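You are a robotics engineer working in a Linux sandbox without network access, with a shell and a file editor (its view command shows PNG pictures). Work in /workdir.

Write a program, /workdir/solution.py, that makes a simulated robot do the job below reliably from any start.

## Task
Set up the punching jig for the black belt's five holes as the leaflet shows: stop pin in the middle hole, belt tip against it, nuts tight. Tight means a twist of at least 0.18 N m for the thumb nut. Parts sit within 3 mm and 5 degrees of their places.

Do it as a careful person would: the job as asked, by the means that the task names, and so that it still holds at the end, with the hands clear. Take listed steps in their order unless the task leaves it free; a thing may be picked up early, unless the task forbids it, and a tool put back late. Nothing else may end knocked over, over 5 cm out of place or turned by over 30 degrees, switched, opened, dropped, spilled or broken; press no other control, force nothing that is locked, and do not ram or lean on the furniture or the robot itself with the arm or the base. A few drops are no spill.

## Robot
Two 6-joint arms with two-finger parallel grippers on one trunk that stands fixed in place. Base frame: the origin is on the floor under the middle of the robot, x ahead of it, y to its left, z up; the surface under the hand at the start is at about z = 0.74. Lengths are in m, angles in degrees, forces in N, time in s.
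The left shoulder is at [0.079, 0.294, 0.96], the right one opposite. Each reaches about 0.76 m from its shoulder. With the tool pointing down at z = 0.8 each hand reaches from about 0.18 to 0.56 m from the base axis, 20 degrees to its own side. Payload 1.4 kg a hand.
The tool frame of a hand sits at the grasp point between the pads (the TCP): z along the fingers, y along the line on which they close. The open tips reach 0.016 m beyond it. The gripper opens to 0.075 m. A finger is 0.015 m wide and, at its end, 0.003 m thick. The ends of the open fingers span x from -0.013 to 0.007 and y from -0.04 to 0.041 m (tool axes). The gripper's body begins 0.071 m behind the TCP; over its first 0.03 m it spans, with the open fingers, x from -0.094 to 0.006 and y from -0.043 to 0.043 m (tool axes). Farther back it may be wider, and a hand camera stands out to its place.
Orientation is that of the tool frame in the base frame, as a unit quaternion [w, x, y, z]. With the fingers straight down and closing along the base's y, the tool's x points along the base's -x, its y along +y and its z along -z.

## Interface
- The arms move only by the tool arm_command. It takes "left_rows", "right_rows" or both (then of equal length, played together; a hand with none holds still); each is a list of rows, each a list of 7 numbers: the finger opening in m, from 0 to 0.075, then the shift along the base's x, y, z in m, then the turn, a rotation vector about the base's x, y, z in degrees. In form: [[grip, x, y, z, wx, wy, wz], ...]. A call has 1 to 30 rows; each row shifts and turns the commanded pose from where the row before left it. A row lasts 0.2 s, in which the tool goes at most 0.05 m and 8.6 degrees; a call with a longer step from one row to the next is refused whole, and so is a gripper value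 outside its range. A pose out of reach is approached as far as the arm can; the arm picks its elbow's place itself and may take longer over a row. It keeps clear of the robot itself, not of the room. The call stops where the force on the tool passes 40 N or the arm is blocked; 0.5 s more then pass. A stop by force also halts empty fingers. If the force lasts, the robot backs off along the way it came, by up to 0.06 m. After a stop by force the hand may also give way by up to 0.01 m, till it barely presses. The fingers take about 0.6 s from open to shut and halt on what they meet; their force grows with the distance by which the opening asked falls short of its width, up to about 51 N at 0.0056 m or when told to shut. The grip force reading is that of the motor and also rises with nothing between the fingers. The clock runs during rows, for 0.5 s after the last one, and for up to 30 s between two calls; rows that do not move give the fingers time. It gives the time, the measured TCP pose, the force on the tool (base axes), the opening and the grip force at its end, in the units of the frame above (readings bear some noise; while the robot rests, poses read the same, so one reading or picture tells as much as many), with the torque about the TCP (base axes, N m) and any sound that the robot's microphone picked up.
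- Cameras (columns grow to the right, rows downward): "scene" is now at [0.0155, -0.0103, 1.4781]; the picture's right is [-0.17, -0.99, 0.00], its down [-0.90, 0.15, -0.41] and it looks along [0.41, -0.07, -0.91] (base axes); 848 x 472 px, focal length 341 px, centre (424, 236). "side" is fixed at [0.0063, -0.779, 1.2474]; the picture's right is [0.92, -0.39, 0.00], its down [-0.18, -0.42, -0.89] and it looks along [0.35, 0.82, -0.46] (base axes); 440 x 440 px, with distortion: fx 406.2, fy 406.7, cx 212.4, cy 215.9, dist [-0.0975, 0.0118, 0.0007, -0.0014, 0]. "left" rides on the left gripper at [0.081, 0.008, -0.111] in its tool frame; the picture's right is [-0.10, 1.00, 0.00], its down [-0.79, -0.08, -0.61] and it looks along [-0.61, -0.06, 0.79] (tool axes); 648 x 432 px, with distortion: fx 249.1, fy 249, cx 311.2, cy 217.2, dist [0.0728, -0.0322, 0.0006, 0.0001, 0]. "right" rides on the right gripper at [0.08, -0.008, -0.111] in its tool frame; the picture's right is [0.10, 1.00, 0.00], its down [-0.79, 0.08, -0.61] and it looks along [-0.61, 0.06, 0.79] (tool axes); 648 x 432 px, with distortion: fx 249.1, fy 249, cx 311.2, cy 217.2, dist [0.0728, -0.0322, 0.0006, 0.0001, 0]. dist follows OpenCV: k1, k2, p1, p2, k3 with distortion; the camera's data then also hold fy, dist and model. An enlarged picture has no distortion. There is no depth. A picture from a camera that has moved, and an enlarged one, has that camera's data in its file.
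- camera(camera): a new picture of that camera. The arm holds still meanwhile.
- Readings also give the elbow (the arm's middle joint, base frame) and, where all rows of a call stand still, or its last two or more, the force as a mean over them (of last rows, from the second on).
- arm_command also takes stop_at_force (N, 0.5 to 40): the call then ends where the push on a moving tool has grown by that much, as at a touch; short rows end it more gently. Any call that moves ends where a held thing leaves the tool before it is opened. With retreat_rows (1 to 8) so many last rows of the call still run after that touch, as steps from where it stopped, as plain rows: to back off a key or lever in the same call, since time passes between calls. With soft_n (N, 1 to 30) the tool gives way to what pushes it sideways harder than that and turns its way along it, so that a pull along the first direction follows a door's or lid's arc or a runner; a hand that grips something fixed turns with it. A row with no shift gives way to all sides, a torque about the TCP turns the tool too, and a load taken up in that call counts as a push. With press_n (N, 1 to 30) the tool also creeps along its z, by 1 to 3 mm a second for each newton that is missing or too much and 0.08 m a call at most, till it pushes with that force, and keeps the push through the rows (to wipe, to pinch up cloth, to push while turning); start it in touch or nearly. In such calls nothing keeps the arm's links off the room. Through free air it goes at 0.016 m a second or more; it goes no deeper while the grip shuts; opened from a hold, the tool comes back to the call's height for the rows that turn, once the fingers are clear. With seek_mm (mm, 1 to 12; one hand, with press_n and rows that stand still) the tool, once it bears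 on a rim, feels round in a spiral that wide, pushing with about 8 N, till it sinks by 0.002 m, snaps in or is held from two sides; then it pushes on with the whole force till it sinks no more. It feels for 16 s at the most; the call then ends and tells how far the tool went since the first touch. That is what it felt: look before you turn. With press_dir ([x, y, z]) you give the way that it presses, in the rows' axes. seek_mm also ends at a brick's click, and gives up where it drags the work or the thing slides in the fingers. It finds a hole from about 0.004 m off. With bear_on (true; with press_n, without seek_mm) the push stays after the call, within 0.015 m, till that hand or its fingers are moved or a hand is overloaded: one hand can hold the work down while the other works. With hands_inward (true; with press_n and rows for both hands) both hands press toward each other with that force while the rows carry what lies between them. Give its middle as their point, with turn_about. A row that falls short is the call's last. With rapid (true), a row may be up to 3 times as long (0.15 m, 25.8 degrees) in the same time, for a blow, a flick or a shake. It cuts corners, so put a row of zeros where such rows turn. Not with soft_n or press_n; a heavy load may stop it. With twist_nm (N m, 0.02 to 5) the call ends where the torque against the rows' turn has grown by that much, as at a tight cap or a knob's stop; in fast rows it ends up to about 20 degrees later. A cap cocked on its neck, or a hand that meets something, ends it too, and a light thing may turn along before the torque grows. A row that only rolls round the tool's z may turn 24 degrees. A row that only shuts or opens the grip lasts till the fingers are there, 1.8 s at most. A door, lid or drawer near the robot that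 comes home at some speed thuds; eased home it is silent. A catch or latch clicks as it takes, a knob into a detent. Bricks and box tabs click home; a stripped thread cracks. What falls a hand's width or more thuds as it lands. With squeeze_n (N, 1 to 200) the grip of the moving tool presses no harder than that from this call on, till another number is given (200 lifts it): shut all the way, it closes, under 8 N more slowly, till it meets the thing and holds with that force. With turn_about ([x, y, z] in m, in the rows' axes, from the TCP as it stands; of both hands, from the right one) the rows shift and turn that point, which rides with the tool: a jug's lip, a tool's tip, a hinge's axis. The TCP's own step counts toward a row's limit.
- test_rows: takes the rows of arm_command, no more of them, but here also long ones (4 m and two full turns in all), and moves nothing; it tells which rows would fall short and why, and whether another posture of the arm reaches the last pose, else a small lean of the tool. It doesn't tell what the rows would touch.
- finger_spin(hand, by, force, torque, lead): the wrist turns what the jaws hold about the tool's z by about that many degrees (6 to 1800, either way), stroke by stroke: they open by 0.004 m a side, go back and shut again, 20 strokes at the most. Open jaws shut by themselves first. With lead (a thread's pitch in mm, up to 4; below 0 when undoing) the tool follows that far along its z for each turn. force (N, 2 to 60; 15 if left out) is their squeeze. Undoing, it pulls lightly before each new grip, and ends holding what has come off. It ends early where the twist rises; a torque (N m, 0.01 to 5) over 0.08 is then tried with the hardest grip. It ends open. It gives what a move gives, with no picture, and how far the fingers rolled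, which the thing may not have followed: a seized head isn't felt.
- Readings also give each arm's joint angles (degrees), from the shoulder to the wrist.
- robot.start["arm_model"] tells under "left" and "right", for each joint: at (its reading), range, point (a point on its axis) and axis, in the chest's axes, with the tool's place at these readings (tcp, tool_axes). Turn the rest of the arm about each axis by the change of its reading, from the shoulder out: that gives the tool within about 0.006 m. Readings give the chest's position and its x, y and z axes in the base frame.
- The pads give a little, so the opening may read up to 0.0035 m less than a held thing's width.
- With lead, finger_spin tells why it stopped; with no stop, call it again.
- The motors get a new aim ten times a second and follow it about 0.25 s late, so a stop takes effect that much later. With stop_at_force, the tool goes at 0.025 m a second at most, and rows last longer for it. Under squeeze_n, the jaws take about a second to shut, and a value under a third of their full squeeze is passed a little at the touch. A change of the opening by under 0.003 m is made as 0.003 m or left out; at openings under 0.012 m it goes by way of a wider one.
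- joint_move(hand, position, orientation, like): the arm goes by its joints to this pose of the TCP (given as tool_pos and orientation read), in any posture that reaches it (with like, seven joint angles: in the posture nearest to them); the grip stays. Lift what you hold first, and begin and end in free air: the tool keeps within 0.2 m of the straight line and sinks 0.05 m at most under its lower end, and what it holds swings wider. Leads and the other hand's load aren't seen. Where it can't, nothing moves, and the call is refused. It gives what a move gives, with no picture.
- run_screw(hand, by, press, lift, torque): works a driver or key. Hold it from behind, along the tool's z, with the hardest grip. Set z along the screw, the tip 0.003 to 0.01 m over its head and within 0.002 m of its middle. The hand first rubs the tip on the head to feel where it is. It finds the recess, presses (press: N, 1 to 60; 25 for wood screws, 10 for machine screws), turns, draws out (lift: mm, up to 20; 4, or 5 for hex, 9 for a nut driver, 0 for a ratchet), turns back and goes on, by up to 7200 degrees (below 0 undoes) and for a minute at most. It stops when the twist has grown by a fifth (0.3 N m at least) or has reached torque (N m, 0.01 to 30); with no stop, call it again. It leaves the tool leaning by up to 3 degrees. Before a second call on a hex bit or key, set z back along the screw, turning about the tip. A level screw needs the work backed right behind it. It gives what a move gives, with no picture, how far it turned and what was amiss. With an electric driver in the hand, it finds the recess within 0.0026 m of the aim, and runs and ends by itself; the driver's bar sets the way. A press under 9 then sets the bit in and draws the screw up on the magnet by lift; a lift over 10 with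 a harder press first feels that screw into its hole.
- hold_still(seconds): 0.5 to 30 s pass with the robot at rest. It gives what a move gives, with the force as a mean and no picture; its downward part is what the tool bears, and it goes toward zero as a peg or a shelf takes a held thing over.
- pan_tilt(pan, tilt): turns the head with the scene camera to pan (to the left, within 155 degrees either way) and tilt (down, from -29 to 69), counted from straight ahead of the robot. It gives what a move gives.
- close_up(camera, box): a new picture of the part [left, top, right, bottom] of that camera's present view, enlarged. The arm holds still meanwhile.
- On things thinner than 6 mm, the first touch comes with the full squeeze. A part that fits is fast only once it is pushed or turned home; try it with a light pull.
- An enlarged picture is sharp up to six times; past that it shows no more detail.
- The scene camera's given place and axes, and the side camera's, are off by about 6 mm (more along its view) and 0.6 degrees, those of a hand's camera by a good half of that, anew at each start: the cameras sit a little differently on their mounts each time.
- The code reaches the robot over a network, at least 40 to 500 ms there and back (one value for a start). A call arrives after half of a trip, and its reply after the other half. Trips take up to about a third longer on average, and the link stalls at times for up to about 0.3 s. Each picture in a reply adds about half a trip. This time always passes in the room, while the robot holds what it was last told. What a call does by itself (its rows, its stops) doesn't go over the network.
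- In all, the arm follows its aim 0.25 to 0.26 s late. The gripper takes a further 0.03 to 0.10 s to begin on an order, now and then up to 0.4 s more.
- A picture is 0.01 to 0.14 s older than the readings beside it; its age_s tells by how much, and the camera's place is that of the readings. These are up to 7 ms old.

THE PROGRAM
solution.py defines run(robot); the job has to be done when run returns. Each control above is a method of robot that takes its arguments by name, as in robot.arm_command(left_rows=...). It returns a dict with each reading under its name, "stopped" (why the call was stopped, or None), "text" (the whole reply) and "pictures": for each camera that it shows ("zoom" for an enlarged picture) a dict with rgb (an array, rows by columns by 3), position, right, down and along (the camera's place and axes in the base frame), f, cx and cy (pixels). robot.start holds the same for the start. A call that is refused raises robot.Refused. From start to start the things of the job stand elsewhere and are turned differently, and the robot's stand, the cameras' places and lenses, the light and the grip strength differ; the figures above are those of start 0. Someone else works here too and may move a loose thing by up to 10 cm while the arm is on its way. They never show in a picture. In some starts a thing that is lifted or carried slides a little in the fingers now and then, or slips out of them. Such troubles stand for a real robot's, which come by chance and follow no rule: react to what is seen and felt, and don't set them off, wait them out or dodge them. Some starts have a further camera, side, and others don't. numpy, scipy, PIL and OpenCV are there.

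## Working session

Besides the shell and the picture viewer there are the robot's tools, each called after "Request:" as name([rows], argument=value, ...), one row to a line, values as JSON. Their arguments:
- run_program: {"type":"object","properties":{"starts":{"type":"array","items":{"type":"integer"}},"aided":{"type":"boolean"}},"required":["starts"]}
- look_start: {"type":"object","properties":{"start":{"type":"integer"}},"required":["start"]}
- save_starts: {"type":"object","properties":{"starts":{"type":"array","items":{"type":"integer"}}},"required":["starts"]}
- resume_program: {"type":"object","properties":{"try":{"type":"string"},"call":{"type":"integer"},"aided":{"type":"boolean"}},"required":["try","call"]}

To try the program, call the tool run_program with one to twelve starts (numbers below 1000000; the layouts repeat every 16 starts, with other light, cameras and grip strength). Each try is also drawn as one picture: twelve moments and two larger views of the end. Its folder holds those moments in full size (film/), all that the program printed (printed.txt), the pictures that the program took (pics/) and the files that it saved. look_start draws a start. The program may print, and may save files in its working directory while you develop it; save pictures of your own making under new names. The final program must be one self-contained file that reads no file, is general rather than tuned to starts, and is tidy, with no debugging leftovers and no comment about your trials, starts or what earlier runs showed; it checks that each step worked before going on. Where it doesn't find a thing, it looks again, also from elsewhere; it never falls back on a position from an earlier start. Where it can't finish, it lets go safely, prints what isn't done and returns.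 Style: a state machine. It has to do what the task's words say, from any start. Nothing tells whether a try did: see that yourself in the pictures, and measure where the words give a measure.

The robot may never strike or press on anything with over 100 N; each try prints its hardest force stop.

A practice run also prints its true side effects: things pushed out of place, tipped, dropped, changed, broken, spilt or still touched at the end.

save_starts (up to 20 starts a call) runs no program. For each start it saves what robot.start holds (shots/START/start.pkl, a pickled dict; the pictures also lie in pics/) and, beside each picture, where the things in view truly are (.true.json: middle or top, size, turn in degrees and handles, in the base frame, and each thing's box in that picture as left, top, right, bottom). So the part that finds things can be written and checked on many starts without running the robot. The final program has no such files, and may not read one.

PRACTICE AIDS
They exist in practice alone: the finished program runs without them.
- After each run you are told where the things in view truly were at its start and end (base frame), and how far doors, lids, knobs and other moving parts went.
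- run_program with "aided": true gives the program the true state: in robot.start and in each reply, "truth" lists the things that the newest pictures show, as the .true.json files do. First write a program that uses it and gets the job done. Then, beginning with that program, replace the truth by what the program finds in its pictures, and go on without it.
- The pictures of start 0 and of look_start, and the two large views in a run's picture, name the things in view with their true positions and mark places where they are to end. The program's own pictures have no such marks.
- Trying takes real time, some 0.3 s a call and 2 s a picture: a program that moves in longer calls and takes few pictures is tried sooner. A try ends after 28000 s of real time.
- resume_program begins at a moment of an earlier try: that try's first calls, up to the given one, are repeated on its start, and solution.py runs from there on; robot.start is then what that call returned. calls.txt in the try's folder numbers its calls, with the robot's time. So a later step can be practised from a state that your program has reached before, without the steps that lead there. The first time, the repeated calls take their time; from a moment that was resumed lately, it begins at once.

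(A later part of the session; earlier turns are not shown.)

```bash
cd /workdir && cat src/d_kin.py src/e_arm.py
```

```text
# ---------------------------------------------------------------- the arms' geometry

SHOULDER_Z = 0.96
SHOULDER_OUT = 0.02
UPPER_ARM = 0.264
FOREARM = np.array([0.245, 0.0, 0.06])
WRIST_DROP = 0.074
WRIST_TO_TCP = np.array([-0.044, 0.0, -0.1663])
DOWN = np.diag([-1.0, 1.0, -1.0, 1.0])
# swing, shoulder, elbow, wrist pitch, wrist lean, roll
JOINT_LOW = np.array([-110.0, -40.0, 20.0, -86.0, -86.0, -117.0])
JOINT_HIGH = np.array([110.0, 116.0, 160.0, 87.0, 86.0, 117.0])
JOINT_AXES = (2, 1, 1, 1, 0, 2)


def arm_base(side):
    return np.array([0.06, 0.3 if side == "left" else -0.3, SHOULDER_Z])


def arm_frames(side, q):
    """The frame after each joint, and the tool's."""
    links = (arm_base(side), (SHOULDER_OUT, 0, 0), (0, 0, UPPER_ARM), FOREARM, (0, 0, -WRIST_DROP), (0, 0, 0))
    frames, T = [], np.eye(4)
    for link, axis, angle in zip(links, JOINT_AXES, q - np.array([0, 0, 90, 90, 0, 0])):
        T = T @ pose(link, rotation(np.eye(3)[axis] * angle * DEG))
        frames.append(T)
    return frames + [T @ pose(WRIST_TO_TCP) @ DOWN]


def joints_for(side, T):
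    """The joint angles for a tool pose; beyond reach, the elbow's angle lies under its range."""
    rot = T[:3, :3] @ DOWN[:3, :3]
    wrist = T[:3, 3] - rot @ WRIST_TO_TCP - arm_base(side)
    swing = np.arctan2(wrist[1], wrist[0])
    rot = rotation((0, 0, -swing)) @ rot
    pitch = np.arctan2(rot[0, 2], rot[2, 2])
    lean, roll = -np.arcsin(np.clip(rot[1, 2], -1, 1)), np.arctan2(rot[1, 0], rot[1, 1])
    out = np.hypot(wrist[0], wrist[1]) - SHOULDER_OUT + WRIST_DROP * np.sin(pitch)
    up = wrist[2] + WRIST_DROP * np.cos(pitch)
    fore = norm(FOREARM)
    cosine = (out ** 2 + up ** 2 - UPPER_ARM ** 2 - fore ** 2) / (2 * UPPER_ARM * fore)
    bend = np.arccos(np.clip(cosine, -1, 1))
    shoulder = np.arctan2(out, up) - np.arctan2(fore * np.sin(bend), UPPER_ARM + fore * np.cos(bend))
    elbow = bend + np.arctan2(FOREARM[2], FOREARM[0]) - 2 * max(cosine - 1, 0)
    return np.array([swing, shoulder, elbow, np.pi + pitch - shoulder - elbow, lean, roll]) / DEG


def joint_margin(side, T):
    """Degrees that the nearest joint keeps from the end of its range."""
    q = joints_for(side, T)
    return min((q - JOINT_LOW).min(), (JOINT_HIGH - q).min())


def sweep(side, A, B, count):
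    """Tool poses from A to B round the arm's base, with the wrist turning within its range."""
    def coordinates(T):
        q, p = joints_for(side, T), T[:3, 3] - arm_base(side)
        return np.array([np.arctan2(p[1], p[0]) / DEG, np.hypot(p[0], p[1]), T[2, 3],
                         q[0], q[1] + q[2] + q[3] - 180, q[4], q[5]])

    poses = []
    for bearing, out, z, swing, pitch, lean, roll in np.linspace(coordinates(A), coordinates(B), count + 1)[1:]:
        p = arm_base(side) + out * np.array([np.cos(bearing * DEG), np.sin(bearing * DEG), 0])
        poses.append(shift(p[0], p[1], z) @ turn("z", swing) @ turn("y", pitch) @ turn("x", lean)
                     @ turn("z", roll) @ DOWN)
    return poses


def within_reach(side, T, margin=2):
    """The pose, or the one near it that the joints allow."""
    q = joints_for(side, T)
    return arm_frames(side, np.clip(q, JOINT_LOW + margin, JOINT_HIGH - margin))[-1]


def levers(side, q):
    """The lever in m by which the hand's weight turns each joint."""
    frames = arm_frames(side, q)
    weight = apply(frames[-1], (-0.044, 0, -0.11))
    arms = [(weight - T[:3, 3], T[:3, axis]) for T, axis in zip(frames, JOINT_AXES)]
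    return np.array([r[0] * a[1] - r[1] * a[0] for r, a in arms])


# ---------------------------------------------------------------- the robot

class Trouble(Exception):
    """A step did not go as planned."""


class Link:
    """Passes calls on to the robot and keeps its newest readings."""

    def __init__(self, robot):
        self.robot, self.readings = robot, robot.start

    def call(self, control, **arguments):
        try:
            reply = getattr(self.robot, control)(**arguments)
        except self.robot.Refused as refusal:
            raise Trouble(f"{control} was refused: {refusal}")
        if "left_tool_pos" in reply:
            self.readings = reply
        return reply

    def close_up(self, camera, whole, points, most=6.0):
        """An enlarged picture that holds the points; whole is the camera's full view."""
        uv = np.clip(whole.project(points), 0, whole.size)
        low, high = uv.min(0) - 6, uv.max(0) + 6
        size = whole.size * np.clip(((high - low) / whole.size).max(), 1 / most, 0.98)
        corner = np.clip((low + high - size) / 2, 0, whole.size - size)
        area = [int(v) for v in (*corner, *(corner + size))]
        return self.call("close_up", camera=camera, box=area)["pictures"]["zoom"]


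# What makes the true hand and its camera differ from the readings: the joints' zeros, their sag for
# each metre of lever, the camera's seat, the arm's stand, and play that changes as the arm moves.
ZEROS, SAG, SEAT, STAND, PLAY = (slice(6 * k, 6 * k + 6) for k in range(5))
STEP_UNITS = np.repeat([MM, DEG], 3)
ERROR_MEAN = np.r_[np.zeros(6), 0, 0.8, 1.5, 4, 10, 0, np.zeros(18)]
ERROR_SPREAD = np.r_[1, 1, 1, 2, 2, 2.5, 0, 1, 2, 3, 4, 0, 3, 3, 3, 0.2, 0.2, 0.2,
                     8, 8, 2, 0.05, 0.05, 0.5, 0.7, 0.7, 0.6, 0.13, 0.13, 0.15]
BENCH_MIDDLE = shift(0.45, 0, TABLE)
ROW_LENGTH, ROW_TURN, ROWS_PER_CALL = 0.03, 7.0, 30


def camera_seat(side):
    s = 1 if side == "left" else -1
    axes = np.array([[-0.1 * s, 1, 0], [-0.79, -0.078 * s, -0.612], [-0.61, -0.061 * s, 0.79]]).T
    return pose((0.0805, 0.008 * s, -0.111), Rotation.from_matrix(axes).as_matrix()) @ turn("y", -0.13)


class Arm:
    """One arm, moved in true poses; a Kalman filter learns its errors from what its camera sees."""

    def __init__(self, link, side):
        self.link, self.side = link, side
        self.error, self.cov = ERROR_MEAN.copy(), np.diag(ERROR_SPREAD ** 2)
        self.whole = View(link.robot.start["pictures"][side])
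        self.nominal_seat = camera_seat(side)
        self.grip = FULL_OPENING
        self.calibrated = False

    def read(self, name):
        return np.asarray(self.link.readings[f"{self.side}_{name}"], float)

    @property
    def reading(self):
        return pose(self.read("tool_pos"), Rotation.from_quat(np.roll(self.read("orientation"), -1)).as_matrix())

    @property
    def opening(self):
        return float(self.read("grip_width"))

    @property
    def tool(self):
        return self.tool_by(self.error)

    @property
    def camera(self):
        return self.tool @ self.seat_by(self.error)

    def seat_by(self, error):
        return self.nominal_seat @ nudge(error[SEAT] * STEP_UNITS)

    def stand_by(self, error):
        return BENCH_MIDDLE @ nudge(error[STAND] * STEP_UNITS) @ inv(BENCH_MIDDLE)

    def tool_by(self, error):
        q = joints_for(self.side, self.reading)
        q = q + error[ZEROS] + error[SAG] * levers(self.side, q)
        return self.stand_by(error) @ arm_frames(self.side, q)[-1] @ nudge(error[PLAY] * STEP_UNITS)

    def joints_at(self, T):
        """The joint readings at which the tool truly has that pose."""
        error = self.error
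        q = joints_for(self.side, inv(self.stand_by(error)) @ T @ inv(nudge(error[PLAY] * STEP_UNITS)))
        return q - error[ZEROS] - error[SAG] * levers(self.side, q - error[ZEROS])

    def reading_at(self, T):
        return arm_frames(self.side, np.clip(self.joints_at(T), JOINT_LOW, JOINT_HIGH))[-1]

    def margin(self, T):
        """Degrees that the nearest joint would keep from the end of its range."""
        q = joints_for(self.side, T) - self.error[ZEROS]
        return min((q - JOINT_LOW).min(), (JOINT_HIGH - q).min())

    # -- seeing

    def look(self, points, most=6.0):
        self.whole.camera = self.camera
        return View(self.link.close_up(self.side, self.whole, points, most), self.whole.camera)

    def learn(self, views, solids, placed, others=(), least=0.45):
        """Fit something whose pose is known; placed(error) is that pose in the camera's frame."""
        known = placed(self.error)
        H = np.stack([step_of(inv(known) @ placed(self.error + 0.01 * e)) for e in np.eye(len(self.error))], 1) / 0.01
        expected = H @ self.cov @ H.T + spread(0.12, 0.03)
        T = self.camera @ known
        found = fit(views, solids, T, expected, others)
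        if found.quality > least:
            gain = self.cov @ H.T @ inv(expected)
            self.error = self.error + gain @ step_of(inv(T) @ found.pose)
            self.cov = self.cov - gain @ (expected - found.cov) @ gain.T
            for view in views:
                view.camera = self.camera
        return found.quality > least

    def learn_from(self, views, solids, T, others=()):
        return self.learn(views, solids, lambda error: inv(self.tool_by(error) @ self.seat_by(error)) @ T, others)

    def learn_seat(self):
        fingers = finger_solids(self.opening, "finger")
        view = self.look(apply(self.tool, [(0, s * 0.05, z) for s in SIGNS for z in (0.03, -0.025)]))
        return self.learn([view], fingers, lambda error: inv(self.seat_by(error)))

    def loosen(self, share):
        """Forget that share of what is known of the play."""
        keep = np.ones(len(self.error))
        keep[PLAY] = np.sqrt(1 - share)
        self.error = self.error * keep
        self.cov = self.cov * np.outer(keep, keep) + np.diag((1 - keep ** 2) * ERROR_SPREAD ** 2)

    # -- moving

    def send(self, rows, **options):
        """Run rows of (shift, turn); the reason is returned if the robot stops them."""
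        before = self.reading
        rows = [[float(v) for v in (self.grip, *row)] for row in rows]
        stopped = None
        while rows and not stopped:
            stopped = self.link.call("arm_command", **{f"{self.side}_rows": rows[:ROWS_PER_CALL]}, **options)["stopped"]
            rows = rows[ROWS_PER_CALL:]
        distance, angle = gap(before, self.reading)
        self.loosen(1 - np.exp(-0.04 - distance / 0.08 - angle / 25))
        return stopped

    def drive(self, path, length=ROW_LENGTH, **options):
        """Shift the arm's aim as from the path's first pose through the others."""
        rows, readings = [], [self.reading_at(T) for T in path]
        for A, B in zip(readings, readings[1:]):
            distance, angle = gap(A, B)
            count = int(max(distance / length, angle / ROW_TURN)) + 1
            rows += [np.r_[B[:3, 3] - A[:3, 3], rotation_vector(B[:3, :3] @ A[:3, :3].T) / DEG] / count] * count
        return self.send(rows + [np.zeros(6)], **options)

    def move(self, path, length=ROW_LENGTH):
        """Go through free air along the poses."""
        stopped = self.drive([self.tool] + path, length)
        if stopped:
            raise Trouble(f"the {self.side} arm was stopped: {stopped}")

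    def glide(self, T, length=ROW_LENGTH):
        A = self.tool
        distance, angle = gap(A, T)
        count = int(max(distance / length, angle / ROW_TURN) * 1.05) + 1
        self.move([blend(A, T, (k + 1) / count) for k in range(count)], length)

    def settle(self, T, within=0.7 * MM, length=ROW_LENGTH):
        """Go straight to the pose and correct by the readings till the tool rests there."""
        for _ in range(4):
            distance, angle = norm((T - self.tool)[:3, 3] * (1, 1, 0.5)), gap(self.tool, T)[1]
            if distance < within and angle < within / MM * 0.7:
                break
            self.glide(T if distance > 2 * MM or angle > 2 else blend(self.tool, T, 0.7), length)

    def step(self, T):
        """Shift the aim as far as the pose is from the tool; how far the tool fell short of that is returned."""
        self.move([T])
        return (T - self.tool)[:3, 3]

    def lower(self, T, rim=0.0, floor=0.0):
        """Go down toward the pose in short steps till the tool bears on something or is at `floor` over it.

        The tool is steered till it is at `rim` over the pose. Its height over the pose is returned.
        """
        forces, lags = [self.read("ft_force")[2]], [0.0]
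        while (height := self.tool[2, 3] - T[2, 3]) > floor + 0.6 * MM:
            clear = min(abs(height - rim + MM) - 2 * MM, height - 2 * MM if floor < 0 else height - floor)
            aim = blend(self.tool, raised(T, height), 0.4 * (height > rim))
            lags.append(lags[-1] - self.step(raised(aim, -np.clip(clear, 1.5 * MM, 5 * MM)))[2])
            forces.append(self.read("ft_force")[2])
            lag, push = lags[-1] - max(min(lags[-8:]), 0), forces[-1] - np.median(forces[:-1])
            if lag > 6.5 * MM or (lag > 2.2 * MM and push > 4):
                height = self.tool[2, 3] - T[2, 3]
                self.step(raised(self.tool, lag - MM))
                break
        return height

    def set_grip(self, opening, **options):
        self.grip = float(np.clip(opening, 0, FULL_OPENING))
        return self.send([np.zeros(6)] * 2, **options)

    def parking_pose(self):
        s = 1 if self.side == "left" else -1
        return shift(0.14, 0.55 * s, 0.98) @ turn("z", 60 * s) @ DOWN


def swing(side, A, B):
    """The sweep from A to B in steps of one row."""
    for count in itertools.count(1):
        path = sweep(side, A, B, count)
        steps = np.array([gap(a, b) for a, b in zip([A] + path, path)])
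        if np.all(steps < (0.95 * ROW_LENGTH, 0.95 * ROW_TURN)):
            return path
```

```bash
cd /workdir && cat src/f_bench.py src/g_plan.py
```

```text
# ---------------------------------------------------------------- the bench

class Thing:
    """A part of the job. seat: its place in the jig's frame. pose: where it was last seen, if anywhere."""

    def __init__(self, kind, x, y, z):
        self.kind, self.seat = kind, shift(x * MM, y * MM, z * MM)
        self.pose = None
        self.placed = False
        self.twist = 0.0
        self.tries = 0

    @property
    def done(self):
        return self.placed and (self.kind is not NUT or self.twist >= TIGHT_ENOUGH)

    @property
    def body(self):
        return self.kind.solids, self.pose


def things_in_order():
    guide_top = BLOCK_TOP + 28
    belt_top = BED_TOP + 3.4
    return [Thing(PAD, 0, 0, PLATE_TOP + 5),
            Thing(PIN, STOP_X, 0, BED_TOP + 5),
            Thing(BELT, STOP_X + 8 + 126, 0, BED_TOP + 30),
            Thing(GUIDE, 0, 0, guide_top - 14),
            *(Thing(NUT, x, y, guide_top + 7) for x, y in STUDS),
            *(Thing(PUNCH, HOLE_PITCH * k, 0, belt_top + 36) for k in range(-2, 3)),
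            Thing(BAR, 0, 0, belt_top + 72 + 9)]


class Relief:
    """The height of all that stands on the table, on a grid of 1 mm."""

    CORNER, SHAPE = np.array([-0.1, -0.9]), (1000, 1800)
    TIGHT, ROOMY = 1, 6

    def __init__(self, clutter, bodies):
        self.height = cv2.resize(clutter, self.SHAPE[::-1], interpolation=cv2.INTER_NEAREST)
        for solids, T in bodies:
            for solid in solids:
                if not solid.flat:
                    self.add(solid.moved(T))
        self.widened = {side: cv2.dilate(self.height, cv2.getStructuringElement(cv2.MORPH_ELLIPSE, (2 * side + 1,) * 2))
                        for side in (self.TIGHT, self.ROOMY)}

    def cells(self, points):
        return np.clip(((points[:, :2] - self.CORNER) / MM + 0.5).astype(int), 0, np.array(self.SHAPE) - 1).T

    def add(self, solid):
        i, j = self.cells(solid.corners)
        area = np.s_[i.min():i.max() + 1, j.min():j.max() + 1]
        x, y = np.mgrid[area] * MM + self.CORNER[:, None, None]
        top, bottom = np.full(x.shape, 9.0), np.zeros(x.shape)
        for a, b, c, d in solid.planes:
            z = -(a * x + b * y + d) / (c if abs(c) > 1e-6 else 1e-6)
            top, bottom = (top, np.maximum(bottom, z)) if c < -1e-6 else (np.minimum(top, z), bottom)
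        self.height[area] = np.maximum(self.height[area], np.where(top >= bottom, top, 0))

    def room(self, points, side):
        """How far the points could sink before one came within `side` mm of something."""
        return (points[:, 2] - self.widened[side][tuple(self.cells(points))]).min()


def clutter_in(view, known):
    """Heights, on a grid of 4 mm, of whatever the view shows beside the table and the known bodies."""
    tone = cv2.GaussianBlur(view.tone, (0, 0), 0.7) - table_tone(view)
    other = ((np.abs(tone[..., 1]) > 0.1) | (np.abs(tone[..., 2]) > 0.16)).astype(np.uint8)
    for solids, T in known:
        other &= 1 - cv2.dilate(silhouette(view, solids, T, np.zeros(2), view.size), np.ones((7, 7), np.uint8))
    other = cv2.morphologyEx(other, cv2.MORPH_OPEN, np.ones((3, 3), np.uint8))
    other = cv2.morphologyEx(other, cv2.MORPH_CLOSE, np.ones((7, 7), np.uint8))
    x, y = (np.indices(np.array(Relief.SHAPE) // 4) + 0.5) * 4 * MM + Relief.CORNER[:, None, None]
    height = np.zeros(x.shape, np.float32)
    alive = np.flatnonzero((x > 0.21) & ((np.abs(y) < 0.55) | (x > 0.36)))
    for z in np.arange(0.005, 0.3, 0.01):
        uv = np.clip(view.project(np.c_[x.flat[alive], y.flat[alive], np.full(len(alive), TABLE + z)]), 0, view.size - 1)
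        alive = alive[other[uv[:, 1].round().astype(int), uv[:, 0].round().astype(int)] > 0]
        height.flat[alive] = z
    return TABLE + np.where(height > 0.08, height, 0.02 * (height > 0)).astype(np.float32)


def at_rest(kind, T):
    """The pose made level if it is nearly one in which the thing rests; a round thing gets a level y."""
    for rest in kind.rests:
        across = np.cross(T[:3, 2], UP)
        if kind.round and norm(across) > 0.2:
            T = pose(T[:3, 3], np.c_[np.cross(-unit(across), T[:3, 2]), -unit(across), T[:3, 2]])
        level = pose(T[:3, 3]) @ turn("z", heading(T @ inv(rest))) @ pose(rot=rest[:3, :3])
        if gap(level, T)[1] < 4:
            return level
    return T


class Bench:
    """Where everything is, as the scene camera shows it."""

    def __init__(self, link):
        self.link = link
        self.things = things_in_order()
        self.jig = None
        self.furniture = {}
        self.trunk = np.eye(4)
        self.correction = np.eye(4)
        self.whole, self.tiles, self.clutter = None, [], None

    def goal(self, thing):
        return self.jig @ thing.seat

    def assembly(self, but=None):
        """The jig with what has been put on it, in the jig's frame."""
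        return JIG.solids + [solid.moved(inv(self.jig) @ thing.pose) for thing in self.things
                             if thing.placed and thing is not but for solid in thing.kind.solids]

    def loose_bodies(self, but=None):
        return [(kind.solids, T) for kind, T in self.furniture.items()] + [(TRUNK, self.trunk)] + [
            thing.body for thing in self.things if thing.pose is not None and not thing.placed and thing is not but]

    def bodies(self, but=None):
        return self.loose_bodies(but) + ([] if self.jig is None else [(self.assembly(but), self.jig)])

    def relief(self, but=None):
        return Relief(self.clutter, self.bodies(but))

    def view_of(self, picture):
        return View(picture, camera_pose(picture) @ self.correction)

    def look(self, points, most=5.0):
        return self.view_of(self.link.close_up("scene", self.whole, points, most))

    def take_pictures(self):
        self.whole = self.view_of(self.link.call("camera", camera="scene")["pictures"]["scene"])
        self.tiles = [self.look([(x, y + side, TABLE) for x in (0.13, 0.72) for side in (-0.2, 0.2)])
                      for y in (0.27, -0.3)]

    def find(self, kind, but=None, height=1.5):
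        """The best fit of a thing of that kind that isn't known yet, or None."""
        known = self.bodies(but)
        guesses = sorted((guess for tile in self.tiles for guess in search(tile, kind, known)), key=lambda g: -g[0])
        best, best_worth, view = None, 0.36, None
        for score, T in guesses[:10]:
            if score < best_worth:
                break
            corners = apply(T, kind.skin)
            if view is None or not view.inside(view.project(corners), 12).all():
                view = self.look(np.vstack([corners + 0.012, corners - 0.012]))
            found = fit([view], kind.solids, T, world_spread(T, (3, 3, height), (0.5, 0.5, 4)), known)
            if score * found.quality > best_worth:
                best, best_worth = found, score * found.quality
        return best

    def find_jig(self):
        """The jig lies flat on the table, which also tells how the camera is off."""
        found = self.find(JIG, height=8)
        if found is None:
            raise Trouble("the jig is not to be seen")
        self.jig = shift(*found.pose[:2, 3], TABLE) @ turn("z", heading(found.pose))
        self.correction = inv(self.whole.camera) @ self.jig @ inv(found.pose) @ self.whole.camera
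        for view in [self.whole] + self.tiles:
            view.camera = view.camera @ self.correction

    def find_furniture(self):
        for kind in (RACK, HOLDER):
            found = self.find(kind)
            if found is not None:
                self.furniture[kind] = at_rest(kind, found.pose)
        if RACK not in self.furniture:
            raise Trouble("the rack is not to be seen")
        holes = [self.furniture[RACK] @ shift(RACK_PITCH * k * MM, 0, 42 * MM) for k in range(-2, 3)]
        holes.sort(key=lambda T: gap(T, self.jig)[0])
        for thing, T in zip((thing for thing in self.things if thing.kind is PUNCH), holes):
            thing.pose = T

    def still_there(self, thing):
        tile = min(self.tiles, key=lambda tile: norm(tile.project(thing.pose[:3, 3]) - tile.centre))
        found = fit([tile], thing.kind.solids, thing.pose, world_spread(thing.pose, (2, 2, 1), (0.3, 0.3, 1)),
                    self.bodies(thing))
        return found.quality > 0.5

    def survey(self):
        """Bring the places of the loose things up to date."""
        loose = [thing for thing in self.things if not thing.placed]
        for thing in loose:
            if thing.pose is not None and thing.kind is not PUNCH and not self.still_there(thing):
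                thing.pose = None
        for thing in loose:
            if thing.pose is None:
                found = self.find(thing.kind)
                thing.pose = found and at_rest(thing.kind, found.pose)
        self.clutter = clutter_in(self.whole, self.bodies())


# ---------------------------------------------------------------- planning

# grip: the tool's pose in the thing's frame. source, target: the thing's pose, turned to suit that grip.
Transfer = namedtuple("Transfer", "arm grip source opening target final")
Hold = namedtuple("Hold", "arm grip cost")
Option = namedtuple("Option", "worth hold pose opening")
TILTS = (0, -10, 10, -20, 20, -30, 30, 38, 45, -38, -45, -52, 52, 60)
LETTING_GO = 5 * MM
NUT_OPENING = 36 * MM
RING_STEP = 6


def grips_for(kind, rough=False):
    """(cost, grip) of the ways to hold a thing. A tilt below zero lowers the fingers' heels.

    Rough grips only serve to shift a thing on the table: they may lean, or take a round thing end over.
    """
    flips = (0,) if len(kind.turns) > 1 else (0, 180)
    tilts, leans = TILTS, (0,)
    if rough:
        tilts, leans = (TILTS + (90, -90, 135, -135), leans) if kind.round else (tilts, (0, -7, 7, -13, 13))
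    grips = []
    for (rank, pinch), flip, tilt, lean in itertools.product(enumerate(kind.pinches), flips, tilts, leans):
        if not lean or pinch[2] + kind.width / 2 * np.tan(abs(lean) * DEG) < kind.skin[:, 2].max() + MM:
            grip = pose(pinch) @ turn("z", flip) @ turn("x", lean) @ DOWN @ turn("y", -tilt) @ pose(-PINCH)
            grips.append((0.12 * rank + 0.02 * min(abs(tilt), abs(abs(tilt) - 90)) + 0.08 * abs(lean), grip))
    return grips


def from_above(T):
    return T[2, 2] < -0.4 and abs(T[2, 1]) < 0.25


def rate(arm, T, rise, relief, skins):
    """(worth, opening) of working with the tool at T and up to `rise` above it, or None if it can't be."""
    if not from_above(T):
        return None
    margin = arm.margin(T)
    if margin < 3 or (margin := min(margin, arm.margin(raised(T, rise)))) < 3:
        return None
    for rank, (opening, skin) in enumerate(skins):
        points = apply(T, skin)
        if relief.room(points, Relief.TIGHT) > 1.2 * MM:
            roomy = relief.room(points, Relief.ROOMY) > 1.2 * MM
            return 0.05 * min(margin, 15) + 0.5 * roomy - 0.3 * rank, opening
    return None


def options_at(kind, T, rise, relief, extras, holds):
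    """For each hold, the best turn of the thing at T for it, or None."""
    skins = [(kind.width + extra, hand_skin(kind.width + extra)) for extra in extras]
    found = []
    for hold in holds:
        rated = ((rate(hold.arm, T @ turned @ hold.grip, rise, relief, skins), T @ turned) for turned in kind.turns)
        found.append(max((Option(rating[0], hold, turned, rating[1]) for rating, turned in rated if rating),
                         key=lambda option: option.worth, default=None))
    return found


def best_pair(picks, places, final):
    """(worth, transfer) of the best hold that serves at both ends, or None."""
    pairs = [(a.worth + b.worth - a.hold.cost, Transfer(a.hold.arm, a.hold.grip, a.pose, a.opening, b.pose, final))
             for a, b in zip(picks, places) if a and b]
    return max(pairs, key=lambda pair: pair[0], default=None)


def free_spots(kind, relief):
    """Poses in which the thing can be laid down between the arms."""
    rest = kind.rests[0]
    for x, y, yaw in itertools.product(np.arange(0.26, 0.52, 0.05), np.arange(-0.3, 0.31, 0.05),
                                       range(0, 360 if abs(rest[2, 2]) < 0.5 else 360 // len(kind.turns), 30)):
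        T = shift(x, y, TABLE) @ turn("z", yaw) @ rest
        points = apply(T, kind.skin[::3])
        if all(relief.room(points + (a, b, 0), Relief.ROOMY) > -MM for a in (-0.01, 0.01) for b in (-0.01, 0.01)):
            yield T


def plan_transfer(arms, thing, goal, relief):
    """The best way to take the thing to its goal, or else to a spot from which it can be taken there."""
    kind = thing.kind

    def holds(rough):
        return [Hold(arm, grip, cost) for arm in arms for cost, grip in grips_for(kind, rough)]

    def picks(T, among):
        return options_at(kind, T, 0.04, relief, (14 * MM, 7 * MM), among)

    def places(T, among, entry=0.0):
        return options_at(kind, T, entry + 0.015, relief, (LETTING_GO,), among)

    def works_at_rest(option):
        tools = (kind.rests[0] @ turned @ option.hold.grip for turned in kind.turns)
        return any(from_above(T) and apply(T, hand_skin(kind.width))[:, 2].min() > 1.2 * MM for T in tools)

    def shortlist(options):
        ranked = sorted((option for option in options if option), key=lambda option: option.hold.cost - option.worth)
        kept = list(itertools.islice(filter(works_at_rest, ranked), 6))
        return kept, [option.hold for option in kept]

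    ends = places(goal, holds(False), kind.entry)
    direct = best_pair(picks(thing.pose, holds(False)), ends, True)
    if direct:
        return direct[1]

    (starts, first), (ends, second) = shortlist(picks(thing.pose, holds(True))), shortlist(ends)
    best, best_worth = None, -np.inf
    for spot in free_spots(kind, relief) if starts and ends else ():
        down = best_pair(starts, places(spot, first), False)
        up = down and best_pair(picks(spot, second), ends, True)
        if up and (worth := down[0] + up[0] - gap(spot, thing.pose)[0]) > best_worth:
            best, best_worth = down[1], worth
    if best is None:
        raise Trouble(f"no way was found to take the {kind.name} to its place")
    return best


def plan_strokes(arms, nut, relief):
    """The arm and its tool poses, clockwise round the nut, for the longest stroke that is handy."""
    skins = [(NUT_OPENING, hand_skin(NUT_OPENING))]
    best, best_worth = None, -np.inf
    for arm, (cost, grip) in itertools.product(arms, grips_for(NUT)):
        ring = [pose(nut[:3, 3]) @ turn("z", -yaw) @ grip for yaw in range(0, 360, RING_STEP)]
        ratings = [rate(arm, T, 0.03, relief, skins) for T in ring]
        for usable, run in itertools.groupby(zip(ring * 2, ratings * 2), lambda pair: pair[1] is not None):
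            run = list(run)
            for first in range(max(len(run) - 25, 1) if usable and len(run) > 5 else 0):
                poses, rated = zip(*run[first:first + 26])
                worth = np.mean([rating[0] for rating in rated]) + 0.08 * len(poses) - cost
                if worth > best_worth:
                    best, best_worth = (arm, list(poses)), worth
    if best is None:
        raise Trouble("no hand can turn the nut")
    return best


def route(arm, goal, skin, relief):
    """Legs (up, across, down) from the tool's pose to the goal, on which the skin keeps clear."""
    start = arm.tool

    def above(T, level):
        T = raised(T, max(level - T[2, 3], 0))
        return within_reach(arm.side, shift(max(0.24 - T[0, 3], 0) * (abs(T[1, 3]) < 0.5)) @ T, 4)

    def drawn_in(T):
        out = T[:3, 3] - arm_base(arm.side)
        return within_reach(arm.side, shift(*out[:2] * min(0.33 / norm(out[:2]) - 1, 0)) @ T, 4)

    best, best_room = None, -np.inf
    for rise, inward in itertools.product(np.arange(0, 0.14, 0.015), (False, True)):
        level = max(start[2, 3], goal[2, 3]) + rise
        stops = [above(start, level), above(goal, level)]
        stops[1:1] = [drawn_in(T) for T in stops] if inward else []
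        across = [within_reach(arm.side, T) for A, B in zip(stops, stops[1:]) for T in swing(arm.side, A, B)]
        dense = [blend(A, B, share) for A, B in zip([stops[0]] + across, across) for share in (0, 0.33, 0.67, 1)]
        room = min(relief.room(apply(T, skin), Relief.ROOMY) for T in dense)
        if room > best_room:
            best, best_room = (stops[0], across), room
        if room > 0.014:
            break
    if best_room < 0.002:
        raise Trouble(f"the {arm.side} arm has no clear way")
    return best


def travel(arm, goal, skin, relief):
    top, across = route(arm, goal, skin, relief)
    if gap(arm.tool, top)[0] > 2 * MM:
        arm.glide(top, 0.02)
    arm.move(across)
    arm.settle(within_reach(arm.side, goal), 2 * MM, 0.02)
```

```bash
cd /workdir && cat src/h_job.py; cat exp/base3.py exp/debug.py exp/full.py tools/build.sh
```

```text
# ---------------------------------------------------------------- the job

SEEN = 0.45  # the quality from which a fit is believed


def vantage(arm, point, relief, unlike=(), distance=0.12):
    """A pose from which the hand's camera sees the point, turned away from the poses in `unlike`."""
    skin, options = hand_skin(FULL_OPENING), []
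    for yaw, tilt, lean in itertools.product(range(0, 360, 20), (-30, -15, 0, 15, 30), (-25, 0, 25)):
        T = pose(point) @ turn("z", yaw) @ DOWN @ turn("y", tilt) @ turn("x", lean) @ shift(-0.02, 0, -distance)
        if arm.margin(T) > 10 and arm.margin(raised(T, 0.03)) > 3 and relief.room(apply(T, skin), Relief.ROOMY) > 0.03:
            novelty = min([gap(T, other)[1] for other in unlike] + [85])
            effort = np.abs(joints_for(arm.side, T) - joints_for(arm.side, arm.tool)).max()
            options.append((novelty - 0.3 * (abs(tilt) + abs(lean)) - 0.05 * effort, T))
    if not options:
        raise Trouble(f"the {arm.side} arm can't look there")
    return max(options, key=lambda option: option[0])[1]


def level_like(T, like, kind):
    """The seen pose T, but tilted as `like` is and, for a round thing, turned about its axis as that is."""
    if kind.round and abs(like[2, 2]) > 0.9:
        return pose(T[:3, 3], like[:3, :3])
    axis = 2 if kind.round else 0
    yaw = np.arctan2(T[1, axis], T[0, axis]) - np.arctan2(like[1, axis], like[0, axis])
    return pose(T[:3, 3], rotation(UP * yaw) @ like[:3, :3])


def between_pads(held, grip):
    """The thing's pose in the tool's frame once the pads have centred and squared it."""
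    planned = inv(grip)
    step = step_of(inv(pose(PINCH)) @ held @ grip @ pose(PINCH)) * (1, 0, 1, 0, 1, 0)
    return pose(PINCH) @ nudge(step) @ pose(-PINCH) @ planned


class Job:
    """The state machine: each state does its step and returns the next state."""

    def __init__(self, robot):
        self.link = Link(robot)
        self.arms = [Arm(self.link, side) for side in ("left", "right")]
        self.bench = Bench(self.link)
        self.arm = self.thing = self.transfer = self.relief = None
        self.held = None  # the carried thing's pose in the tool's frame
        self.ring = None  # the tool's poses in a stroke round a nut
        self.strokes = 0
        self.troubles = 0

    def run(self, state=None):
        state = state or self.prepare
        while state:
            try:
                state = state()
            except Trouble as trouble:
                print(f"{state.__name__}: {trouble}")
                self.troubles += 1
                state = self.recover if self.troubles < 8 else None

    # -- getting to know the bench and the arms

    def prepare(self):
        for arm in self.arms:
            arm.move(swing(arm.side, arm.tool, arm.parking_pose()))
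        self.link.call("pan_tilt", pan=0, tilt=57)
        self.bench.take_pictures()
        self.bench.find_jig()
        self.bench.find_furniture()
        self.bench.survey()
        return self.calibrate

    def calibrate(self):
        relief = self.bench.relief()
        for arm in self.arms:
            used = []
            for _ in range(4):
                used.append(vantage(arm, self.bench.jig[:3, 3], relief, used))
                travel(arm, used[-1], hand_skin(FULL_OPENING), relief)
                arm.learn_seat()
                self.sight_jig(arm, [arm.look(apply(self.bench.jig, JIG.skin))])
            self.park(arm)
        self.bench.trunk = blend(*(arm.stand_by(arm.error) for arm in self.arms), 0.5)
        return self.survey

    def park(self, arm):
        if gap(arm.tool, arm.parking_pose())[0] > 0.03:
            travel(arm, arm.parking_pose(), hand_skin(arm.opening), self.bench.relief())

    def take_arm(self, arm):
        self.arm = arm
        for other in self.arms:
            if other is not arm:
                self.park(other)

    def sight_jig(self, arm, views):
        others = self.bench.loose_bodies(self.thing) + [(hand_solids(arm.opening), arm.tool)]
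        if self.held is not None:
            others.append((self.thing.kind.solids, arm.tool @ self.held))
        return arm.learn_from(views, self.bench.assembly(), self.bench.jig, others)

    def sight_thing(self, T, mm, degrees):
        """Fit the thing, lying near T, in a picture of the hand's camera."""
        arm, kind = self.arm, self.thing.kind
        points = apply(T, kind.skin)
        view = arm.look(np.vstack([points + 2.5 * mm[0] * MM, points - 2.5 * mm[0] * MM]))
        others = self.bench.bodies(self.thing) + [(hand_solids(arm.opening), arm.tool)]
        found = fit([view], kind.solids, T, world_spread(T, mm, degrees), others)
        if found.quality < SEEN:
            raise Trouble(f"the {kind.name} is not where it should be")
        return found.pose

    def sight_held(self, views, mm, degrees):
        arm, kind = self.arm, self.thing.kind
        others = self.bench.bodies(self.thing) + [(hand_solids(arm.opening), arm.tool)]
        A = carry_step(inv(self.held) @ pose(PINCH))
        doubt = A @ spread(np.array([mm, 0.3, mm]), np.array([0.3, degrees, 0.3])) @ A.T
        found = fit(views, kind.solids, arm.tool @ self.held, doubt, others)
        if found.quality > SEEN:
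            self.held = inv(arm.tool) @ found.pose
        return found.quality > SEEN

    def survey(self):
        self.take_arm(None)
        self.bench.take_pictures()
        self.bench.survey()
        return self.plan

    # -- fetching a thing

    def plan(self):
        self.thing = next((thing for thing in self.bench.things if not thing.done), None)
        if self.thing is None:
            return self.finish
        if self.thing.pose is None:
            raise Trouble(f"the {self.thing.kind.name} is not to be seen")
        self.relief = self.bench.relief(self.thing)
        if self.thing.placed:
            return self.reach_nut
        self.transfer = plan_transfer(self.arms, self.thing, self.bench.goal(self.thing), self.relief)
        self.take_arm(self.transfer.arm)
        return self.approach

    def approach(self):
        arm, thing, transfer = self.arm, self.thing, self.transfer
        source = transfer.source
        top = apply(source, thing.kind.skin)[:, 2].max()
        low = top + 6 * MM - apply(source @ transfer.grip, hand_skin(FULL_OPENING)[:len(FINGER_SKIN)])[:, 2].min()
        arm.grip = FULL_OPENING
        travel(arm, raised(source @ transfer.grip, low + 0.035), hand_skin(FULL_OPENING), self.bench.relief())
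        for mm, degrees in (((6, 6, 1.5), (0.6, 0.6, 5)), ((1.5, 1.5, 1), (0.5, 0.5, 1.5))):
            source = level_like(self.sight_thing(source, mm, degrees), transfer.source, thing.kind)
            arm.grip = transfer.opening
            arm.settle(raised(source @ transfer.grip, low))
        thing.pose = source
        return self.grasp

    def gripping(self):
        return self.arm.grip == 0 and -4.5 * MM < self.arm.opening - self.thing.kind.width < 2.5 * MM

    def shut(self):
        self.arm.set_grip(0, squeeze_n=self.thing.kind.squeeze)
        if not self.gripping():
            raise Trouble(f"the {self.thing.kind.name} is not between the fingers")

    def grasp(self):
        arm, thing, kind = self.arm, self.thing, self.thing.kind
        if arm.lower(thing.pose @ self.transfer.grip) > 3 * MM:
            raise Trouble(f"the fingers can't get down to the {kind.name}")
        self.shut()
        self.held = between_pads(inv(arm.tool) @ thing.pose, self.transfer.grip)
        arm.glide(raised(arm.tool, 0.04), 0.012)
        self.sight_held([arm.look(apply(arm.tool @ self.held, kind.skin))], 1.5, 1.5)
        return self.carry

    # -- putting it in place

    def tool_for(self, height):
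        """The tool's pose that holds the thing that high over its target."""
        return raised(self.transfer.target, height) @ inv(self.held)

    def carry(self):
        arm, kind = self.arm, self.thing.kind
        skin = np.vstack([hand_skin(kind.width), apply(self.held, kind.skin)])
        travel(arm, self.tool_for(kind.entry * self.transfer.final + 0.015), skin, self.relief)
        return self.align if self.transfer.final else self.insert

    def align(self):
        arm, kind = self.arm, self.thing.kind
        for k in range(4):
            near = apply(self.transfer.target, [(a * 0.07, b * 0.05, 0) for a in SIGNS for b in SIGNS])
            views = [arm.look(near), arm.look(apply(arm.tool @ self.held, kind.skin) - (0, 0, 0.004), 4)]
            self.sight_jig(arm, views)
            self.sight_held(views, *((0.7, 0.7) if k else (3, 4)))
            hover = self.tool_for(kind.entry + 4 * MM)
            if norm((hover - arm.tool)[:3, 3] * (1, 1, 0.3)) < MM and gap(hover, arm.tool)[1] < 0.8:
                break
            arm.settle(hover, length=0.008)
        return self.insert

    def insert(self):
        kind, final = self.thing.kind, self.transfer.final
        rest = THREAD_LENGTH * MM if kind is NUT and final else 0
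        if self.arm.lower(self.tool_for(rest), (kind.entry - rest) * final, (-12 if kind is BAR else -4) * MM) > 2.5 * MM:
            raise Trouble(f"the {kind.name} does not go down into its place")
        return self.slide if kind is BELT and final else self.release

    def slide(self):
        """Push the belt's tip up to the stop pin."""
        arm, way = self.arm, -self.bench.jig[:3, 0]
        lag = 0.0
        for _ in range(8):
            lag += arm.step(pose(1.5 * MM * way) @ arm.tool) @ way
            if lag > 4 * MM:
                break
        arm.step(pose(-max(lag - 1.5 * MM, 0) * way) @ arm.tool)
        return self.release

    def withdraw(self):
        self.arm.set_grip(self.thing.kind.width + LETTING_GO)
        self.held = None
        self.arm.glide(raised(self.arm.tool, 0.04), 0.012)
        self.arm.set_grip(FULL_OPENING)

    def release(self):
        self.thing.pose = self.arm.tool @ self.held
        self.withdraw()
        return self.check if self.transfer.final else self.survey

    def check(self):
        arm, thing, kind = self.arm, self.thing, self.thing.kind
        target = raised(self.transfer.target, THREAD_LENGTH * MM * (kind is NUT))
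        self.sight_jig(arm, [arm.look(apply(self.bench.jig, JIG.skin))])
        seen = self.sight_thing(target, (2, 2, 2), (1, 1, 1))
        thing.pose, thing.placed = level_like(seen, target, kind), True
        return self.plan if kind in (NUT, PUNCH) else self.survey

    # -- screwing a nut down

    def nut_height(self):
        return max(self.thing.pose[2, 3] - self.bench.goal(self.thing)[2, 3], 0)

    def sight_nut(self):
        goal = self.bench.goal(self.thing)
        seen = self.sight_thing(self.thing.pose, (1, 1, 1.5), (1, 1, 1))
        self.thing.pose = raised(goal, seen[2, 3] - goal[2, 3])

    def reach_nut(self):
        arm, self.ring = plan_strokes(self.arms, self.bench.goal(self.thing), self.relief)
        self.take_arm(arm)
        self.strokes = 0
        arm.grip = NUT_OPENING
        travel(arm, raised(self.ring[0], 0.04), hand_skin(NUT_OPENING), self.bench.relief())
        self.sight_jig(arm, [arm.look(apply(self.bench.jig, JIG.skin))])
        arm.settle(raised(self.ring[0], 0.028))
        if arm.lower(raised(self.ring[0], self.nut_height())) > 3 * MM:
            raise Trouble("the fingers can't get down to the thumb nut")
        return self.stroke

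    def ring_place(self):
        return int(np.argmin([gap(T, self.arm.tool)[1] for T in self.ring]))

    def stroke(self):
        """One clockwise stroke; it ends early where the nut comes to bear."""
        arm, nut = self.arm, self.thing
        self.strokes += 1
        self.shut()
        height, lead = self.nut_height(), THREAD_PITCH * MM * RING_STEP / 360
        path = [raised(T, max(height - k * lead, 0)) for k, T in enumerate(self.ring)]
        stopped = arm.drive(path, twist_nm=0.2)
        nut.pose = raised(nut.pose, path[self.ring_place()][2, 3] - path[0][2, 3])
        return self.tighten if stopped else self.regrip

    def regrip(self):
        arm = self.arm
        if self.strokes * len(self.ring) * RING_STEP > 360 * 2 * THREAD_LENGTH / THREAD_PITCH:
            raise Trouble("the thumb nut does not come tight")
        arm.set_grip(NUT_OPENING)
        arm.move([raised(T, self.nut_height()) for T in self.ring[self.ring_place()::-1]])
        if self.strokes % 4 == 0:
            self.sight_nut()
        arm.settle(raised(self.ring[0], self.nut_height()), MM)
        return self.stroke

    def tighten(self):
        """Turn on by small steps, reading the twist."""
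        arm, nut = self.arm, self.thing
        axis = pose(self.bench.goal(nut)[:3, 3])
        twists = [0.0]
        while len(twists) < 20 and self.ring_place() < len(self.ring) - 1 and min(twists[-2:]) < TIGHT:
            arm.step(axis @ turn("z", -2) @ inv(axis) @ arm.tool)
            lever = (arm.tool - axis)[:3, 3]
            twists.append((arm.read("torque") + np.cross(lever, arm.read("ft_force")))[2] - IDLE_TWIST)
        nut.twist = max(map(min, twists, twists[1:]), default=0.0)
        if not nut.done or (nut.twist < TIGHT and len(twists) < 20):
            return self.regrip
        arm.step(axis @ turn("z", 2) @ inv(axis) @ arm.tool)
        self.withdraw()
        self.sight_jig(arm, [arm.look(apply(self.bench.jig, JIG.skin))])
        self.sight_nut()
        return self.survey

    # -- troubles and the end

    def recover(self):
        if self.thing is None:
            return None
        self.thing.tries += 1
        if self.held is not None and self.gripping():
            return self.carry
        if self.arm is not None:
            self.withdraw()
        if not self.thing.placed:
            self.thing.pose = None
        return self.survey

    def finish(self):
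        self.take_arm(None)
        self.bench.take_pictures()
        self.bench.look(apply(self.bench.jig, JIG.skin))
        for thing in self.bench.things:
            if not thing.done:
                print(f"not done: {thing.kind.name}")
import pickle,time,os
from PIL import Image
np.set_printoptions(precision=2,suppress=True,linewidth=170)
LOG=[]
class L:
    def __init__(s,r): s.r=r; s.start=r.start; s.Refused=r.Refused; s.last=r.start; s.n=0
    def __getattr__(s,n):
        f=getattr(s.r,n)
        def g(**k):
            o=f(**k); s.n+=1
            if 'left_tool_pos' in o: s.last=o
            LOG.append(dict(n=s.n,name=n,args=k,out=o,state={a:b for a,b in s.last.items() if a!='pictures'}))
            return o
        return g
def save():
    out=[]
    for l in LOG:
        l=dict(l); l['out']=dict(l['out']); l['out']['pictures']={c:dict(p,rgb=cv2.imencode('.png',p['rgb'])[1]) for c,p in l['out'].get('pictures',{}).items()}; out.append(l)
    pickle.dump(out,open('log.pkl','wb'))
DBG=open('debug.txt','w',buffering=1)
def dbg(*a): print(len(LOG)+BASE[0],*a,file=DBG)
U6=np.r_[[MM]*3,[DEG]*3]
_fit=fit; NF=[0]; os.makedirs('fits',exist_ok=True)
def _name(solids):
    for k in (JIG,RACK,HOLDER,PAD,PIN,BELT,GUIDE,NUT,PUNCH,BAR):
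        if solids[0] is k.solids[0]: return k.name.split()[-1]
    return solids[0].material
def fit(views,solids,T0,cov,others=()):
    f=_fit(views,solids,T0,cov,others); NF[0]+=1; n=_name(solids)
    d=np.r_[f.pose[:3,3]-T0[:3,3],rotation_vector(f.pose[:3,:3]@T0[:3,:3].T)]/U6
    scene=views[0].size[0]>700
    if not scene or f.quality<0.7 or len(views)>1 or views[0].f[0]>1000: dbg('  fit',NF[0],'S' if scene else 'H',n,'q%.2f'%f.quality,f.count,d)
    if not scene or views[0].f[0]>1000:
        ims=[]
        for v in views:
            im=v.rgb.copy(); e=visible_edges(v,solids,f.pose,others)
            if len(e.points):
                uv,nn=edge_normals(e,f.pose); off,m=edge_offsets(e,f.pose,3)
                for p,o,k in zip(uv,off,m):
                    q=(p+0.5).astype(int); im[max(q[1]-1,0):q[1]+1,max(q[0]-1,0):q[0]+1]=(0,255,0) if k>0.2 and abs(o)<1.5 else (255,255,0) if k>0.2 else (255,0,0)
            ims.append(im)
        Image.fromarray(np.hstack(ims)).save('fits/%03d_%s.jpg'%(NF[0],n),quality=88)
        FITS.append(dict(n=NF[0],call=len(LOG),name=n,cams=[(v.call,v.camera.copy()) for v in views],T0=T0,cov=cov,fit=tuple(f),others=[(_name(s),len(s),T) for s,T in others]))
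    return f
FITS=[]
_vi=View.__init__
def _init(self,*a,**k): _vi(self,*a,**k); self.call=len(LOG)
View.__init__=_init
SNAP=('plan','insert','recover','align','finish','release')
KINDS={k.name:k for k in (JIG,RACK,HOLDER,PAD,PIN,BELT,GUIDE,NUT,PUNCH,BAR)}
class _P(pickle.Pickler):
    def persistent_id(s,o):
        if isinstance(o,Kind): return ('k',o.name)
        if isinstance(o,Link): return ('link',)
        if isinstance(o,Relief): return ('none',)
        if isinstance(o,View): return ('v',cv2.imencode('.png',o.rgb)[1].tobytes() if o.size[0]>700 else None,tuple(o.size),tuple(o.f),tuple(o.centre),tuple(o.dist),o.camera.tolist())
        if isinstance(o,Transfer): return ('t',o.arm.side,*[np.asarray(v).tolist() for v in o[1:]])
        if isinstance(o,type) and o.__name__ in ('Job','Arm','Bench','Thing'): return ('c',o.__name__)
BASE=[0]
def snapshot(job,name):
    os.makedirs('snap',exist_ok=True)
    with open('snap/%04d_%s.pkl'%(len(LOG)+BASE[0],name),'wb') as f: _P(f).dump(job.__dict__)
def restore(robot,path):
    link=Link(robot); BASE[0]=int(os.path.basename(path)[:4])
    class U(pickle.Unpickler):
        def persistent_load(s,p):
            if p[0]=='k': return KINDS[p[1]]
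            if p[0]=='link': return link
            if p[0]=='c': return globals()[p[1]]
            if p[0]=='t': return p
            if p[0]=='v':
                rgb=cv2.imdecode(np.frombuffer(p[1],np.uint8),1) if p[1] else np.zeros((*p[2][::-1],3),np.uint8)
                return View(dict(rgb=rgb,f=p[3][0],fy=p[3][1],cx=p[4][0]+.5,cy=p[4][1]+.5,dist=p[5]),np.array(p[6]))
    job=Job.__new__(Job); job.__dict__=U(open(path,'rb')).load()
    if job.transfer:
        t=job.transfer; job.transfer=Transfer(job.arms[t[1]=='right'],*[np.array(v) if isinstance(v,list) else v for v in t[2:]])
        job.relief=job.bench.relief(job.thing)
    if 'left_tool_pos' not in link.readings: link.call('hold_still',seconds=0.5)
    return job
def _wrap(name):
    f=getattr(Job,name)
    def g(self,*a,**k):
        dbg('==',name,self.thing and self.thing.kind.name,'t=%.0f'%self.link.readings['clock'])
        if name in SNAP: snapshot(self,name)
        try: r=f(self,*a,**k)
        except Trouble as e: dbg('   TROUBLE',e); raise
        if name=='plan' and self.transfer and self.thing and not self.thing.placed:
            p=self.transfer; dbg('   plan',p.arm.side,'tilt %.0f'%np.degrees(np.arctan2(-p.grip[2,0],-p.grip[2,2])),'pinch',apply(p.grip,PINCH)*1000,'open',p.opening,'final',p.final,joints_for(p.arm.side,p.source@p.grip).round(),joints_for(p.arm.side,p.target@p.grip).round())
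        if name in('stroke','grasp'): dbg('   grip',self.arm.opening,self.arm.read('gripper_force'),self.link.readings['stopped'],'Tz',self.arm.read('torque')[2])
        if name=='reach_nut': dbg('   ring',self.arm.side,len(self.ring),joints_for(self.arm.side,self.ring[0]).round(),joints_for(self.arm.side,self.ring[-1]).round(),'tilt %.0f'%np.degrees(np.arccos(-self.ring[0][2,2])))
        if name=='tighten': dbg('   twist',self.thing.twist,'height',self.thing.pose[2,3]-self.bench.goal(self.thing)[2,3])
        if name=='calibrate':
            for a in self.arms: dbg('   cal',a.side,a.error)
        return r
    g.__name__=name; setattr(Job,name,g)
for _n in 'prepare calibrate survey plan approach grasp carry align insert release check screw slide recover finish seek_hidden tighten regrip reach_nut stroke inspect give_up scout set_down wrench'.split():
    if hasattr(Job,_n): _wrap(_n)
_settle=Arm.settle
def settle(self,T,*a,**k):
    n=len(LOG); _settle(self,T,*a,**k); dbg('  settle',len(LOG)-n,'calls, left',np.r_[T[:3,3]-self.tool[:3,3],rotation_vector(T[:3,:3]@self.tool[:3,:3].T)]/U6)
Arm.settle=settle
_step=Arm.step
def step(self,T):
    A=self.tool; r=_step(self,T); dbg('    step',(T-A)[:3,3]*1e3,'short',r*1e3,'F',self.read('ft_force'),'T',self.read('torque')); return r
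Arm.step=step
_lower=Arm.lower
def lower(self,T,*a,**k):
    r=_lower(self,T,*a,**k); dbg('  lower -> %.1f'%(r*1e3),'off',(self.tool-T)[:3,3]*1e3); return r
Arm.lower=lower
def finish_debug():
    save(); pickle.dump(FITS,open('fits.pkl','wb'))
def run(robot):
    try: Job(L(robot)).run()
    finally: finish_debug()
cd /workdir; cat src/*.py exp/base3.py exp/debug.py exp/$1.py > solution.py; python -m py_compile solution.py
```

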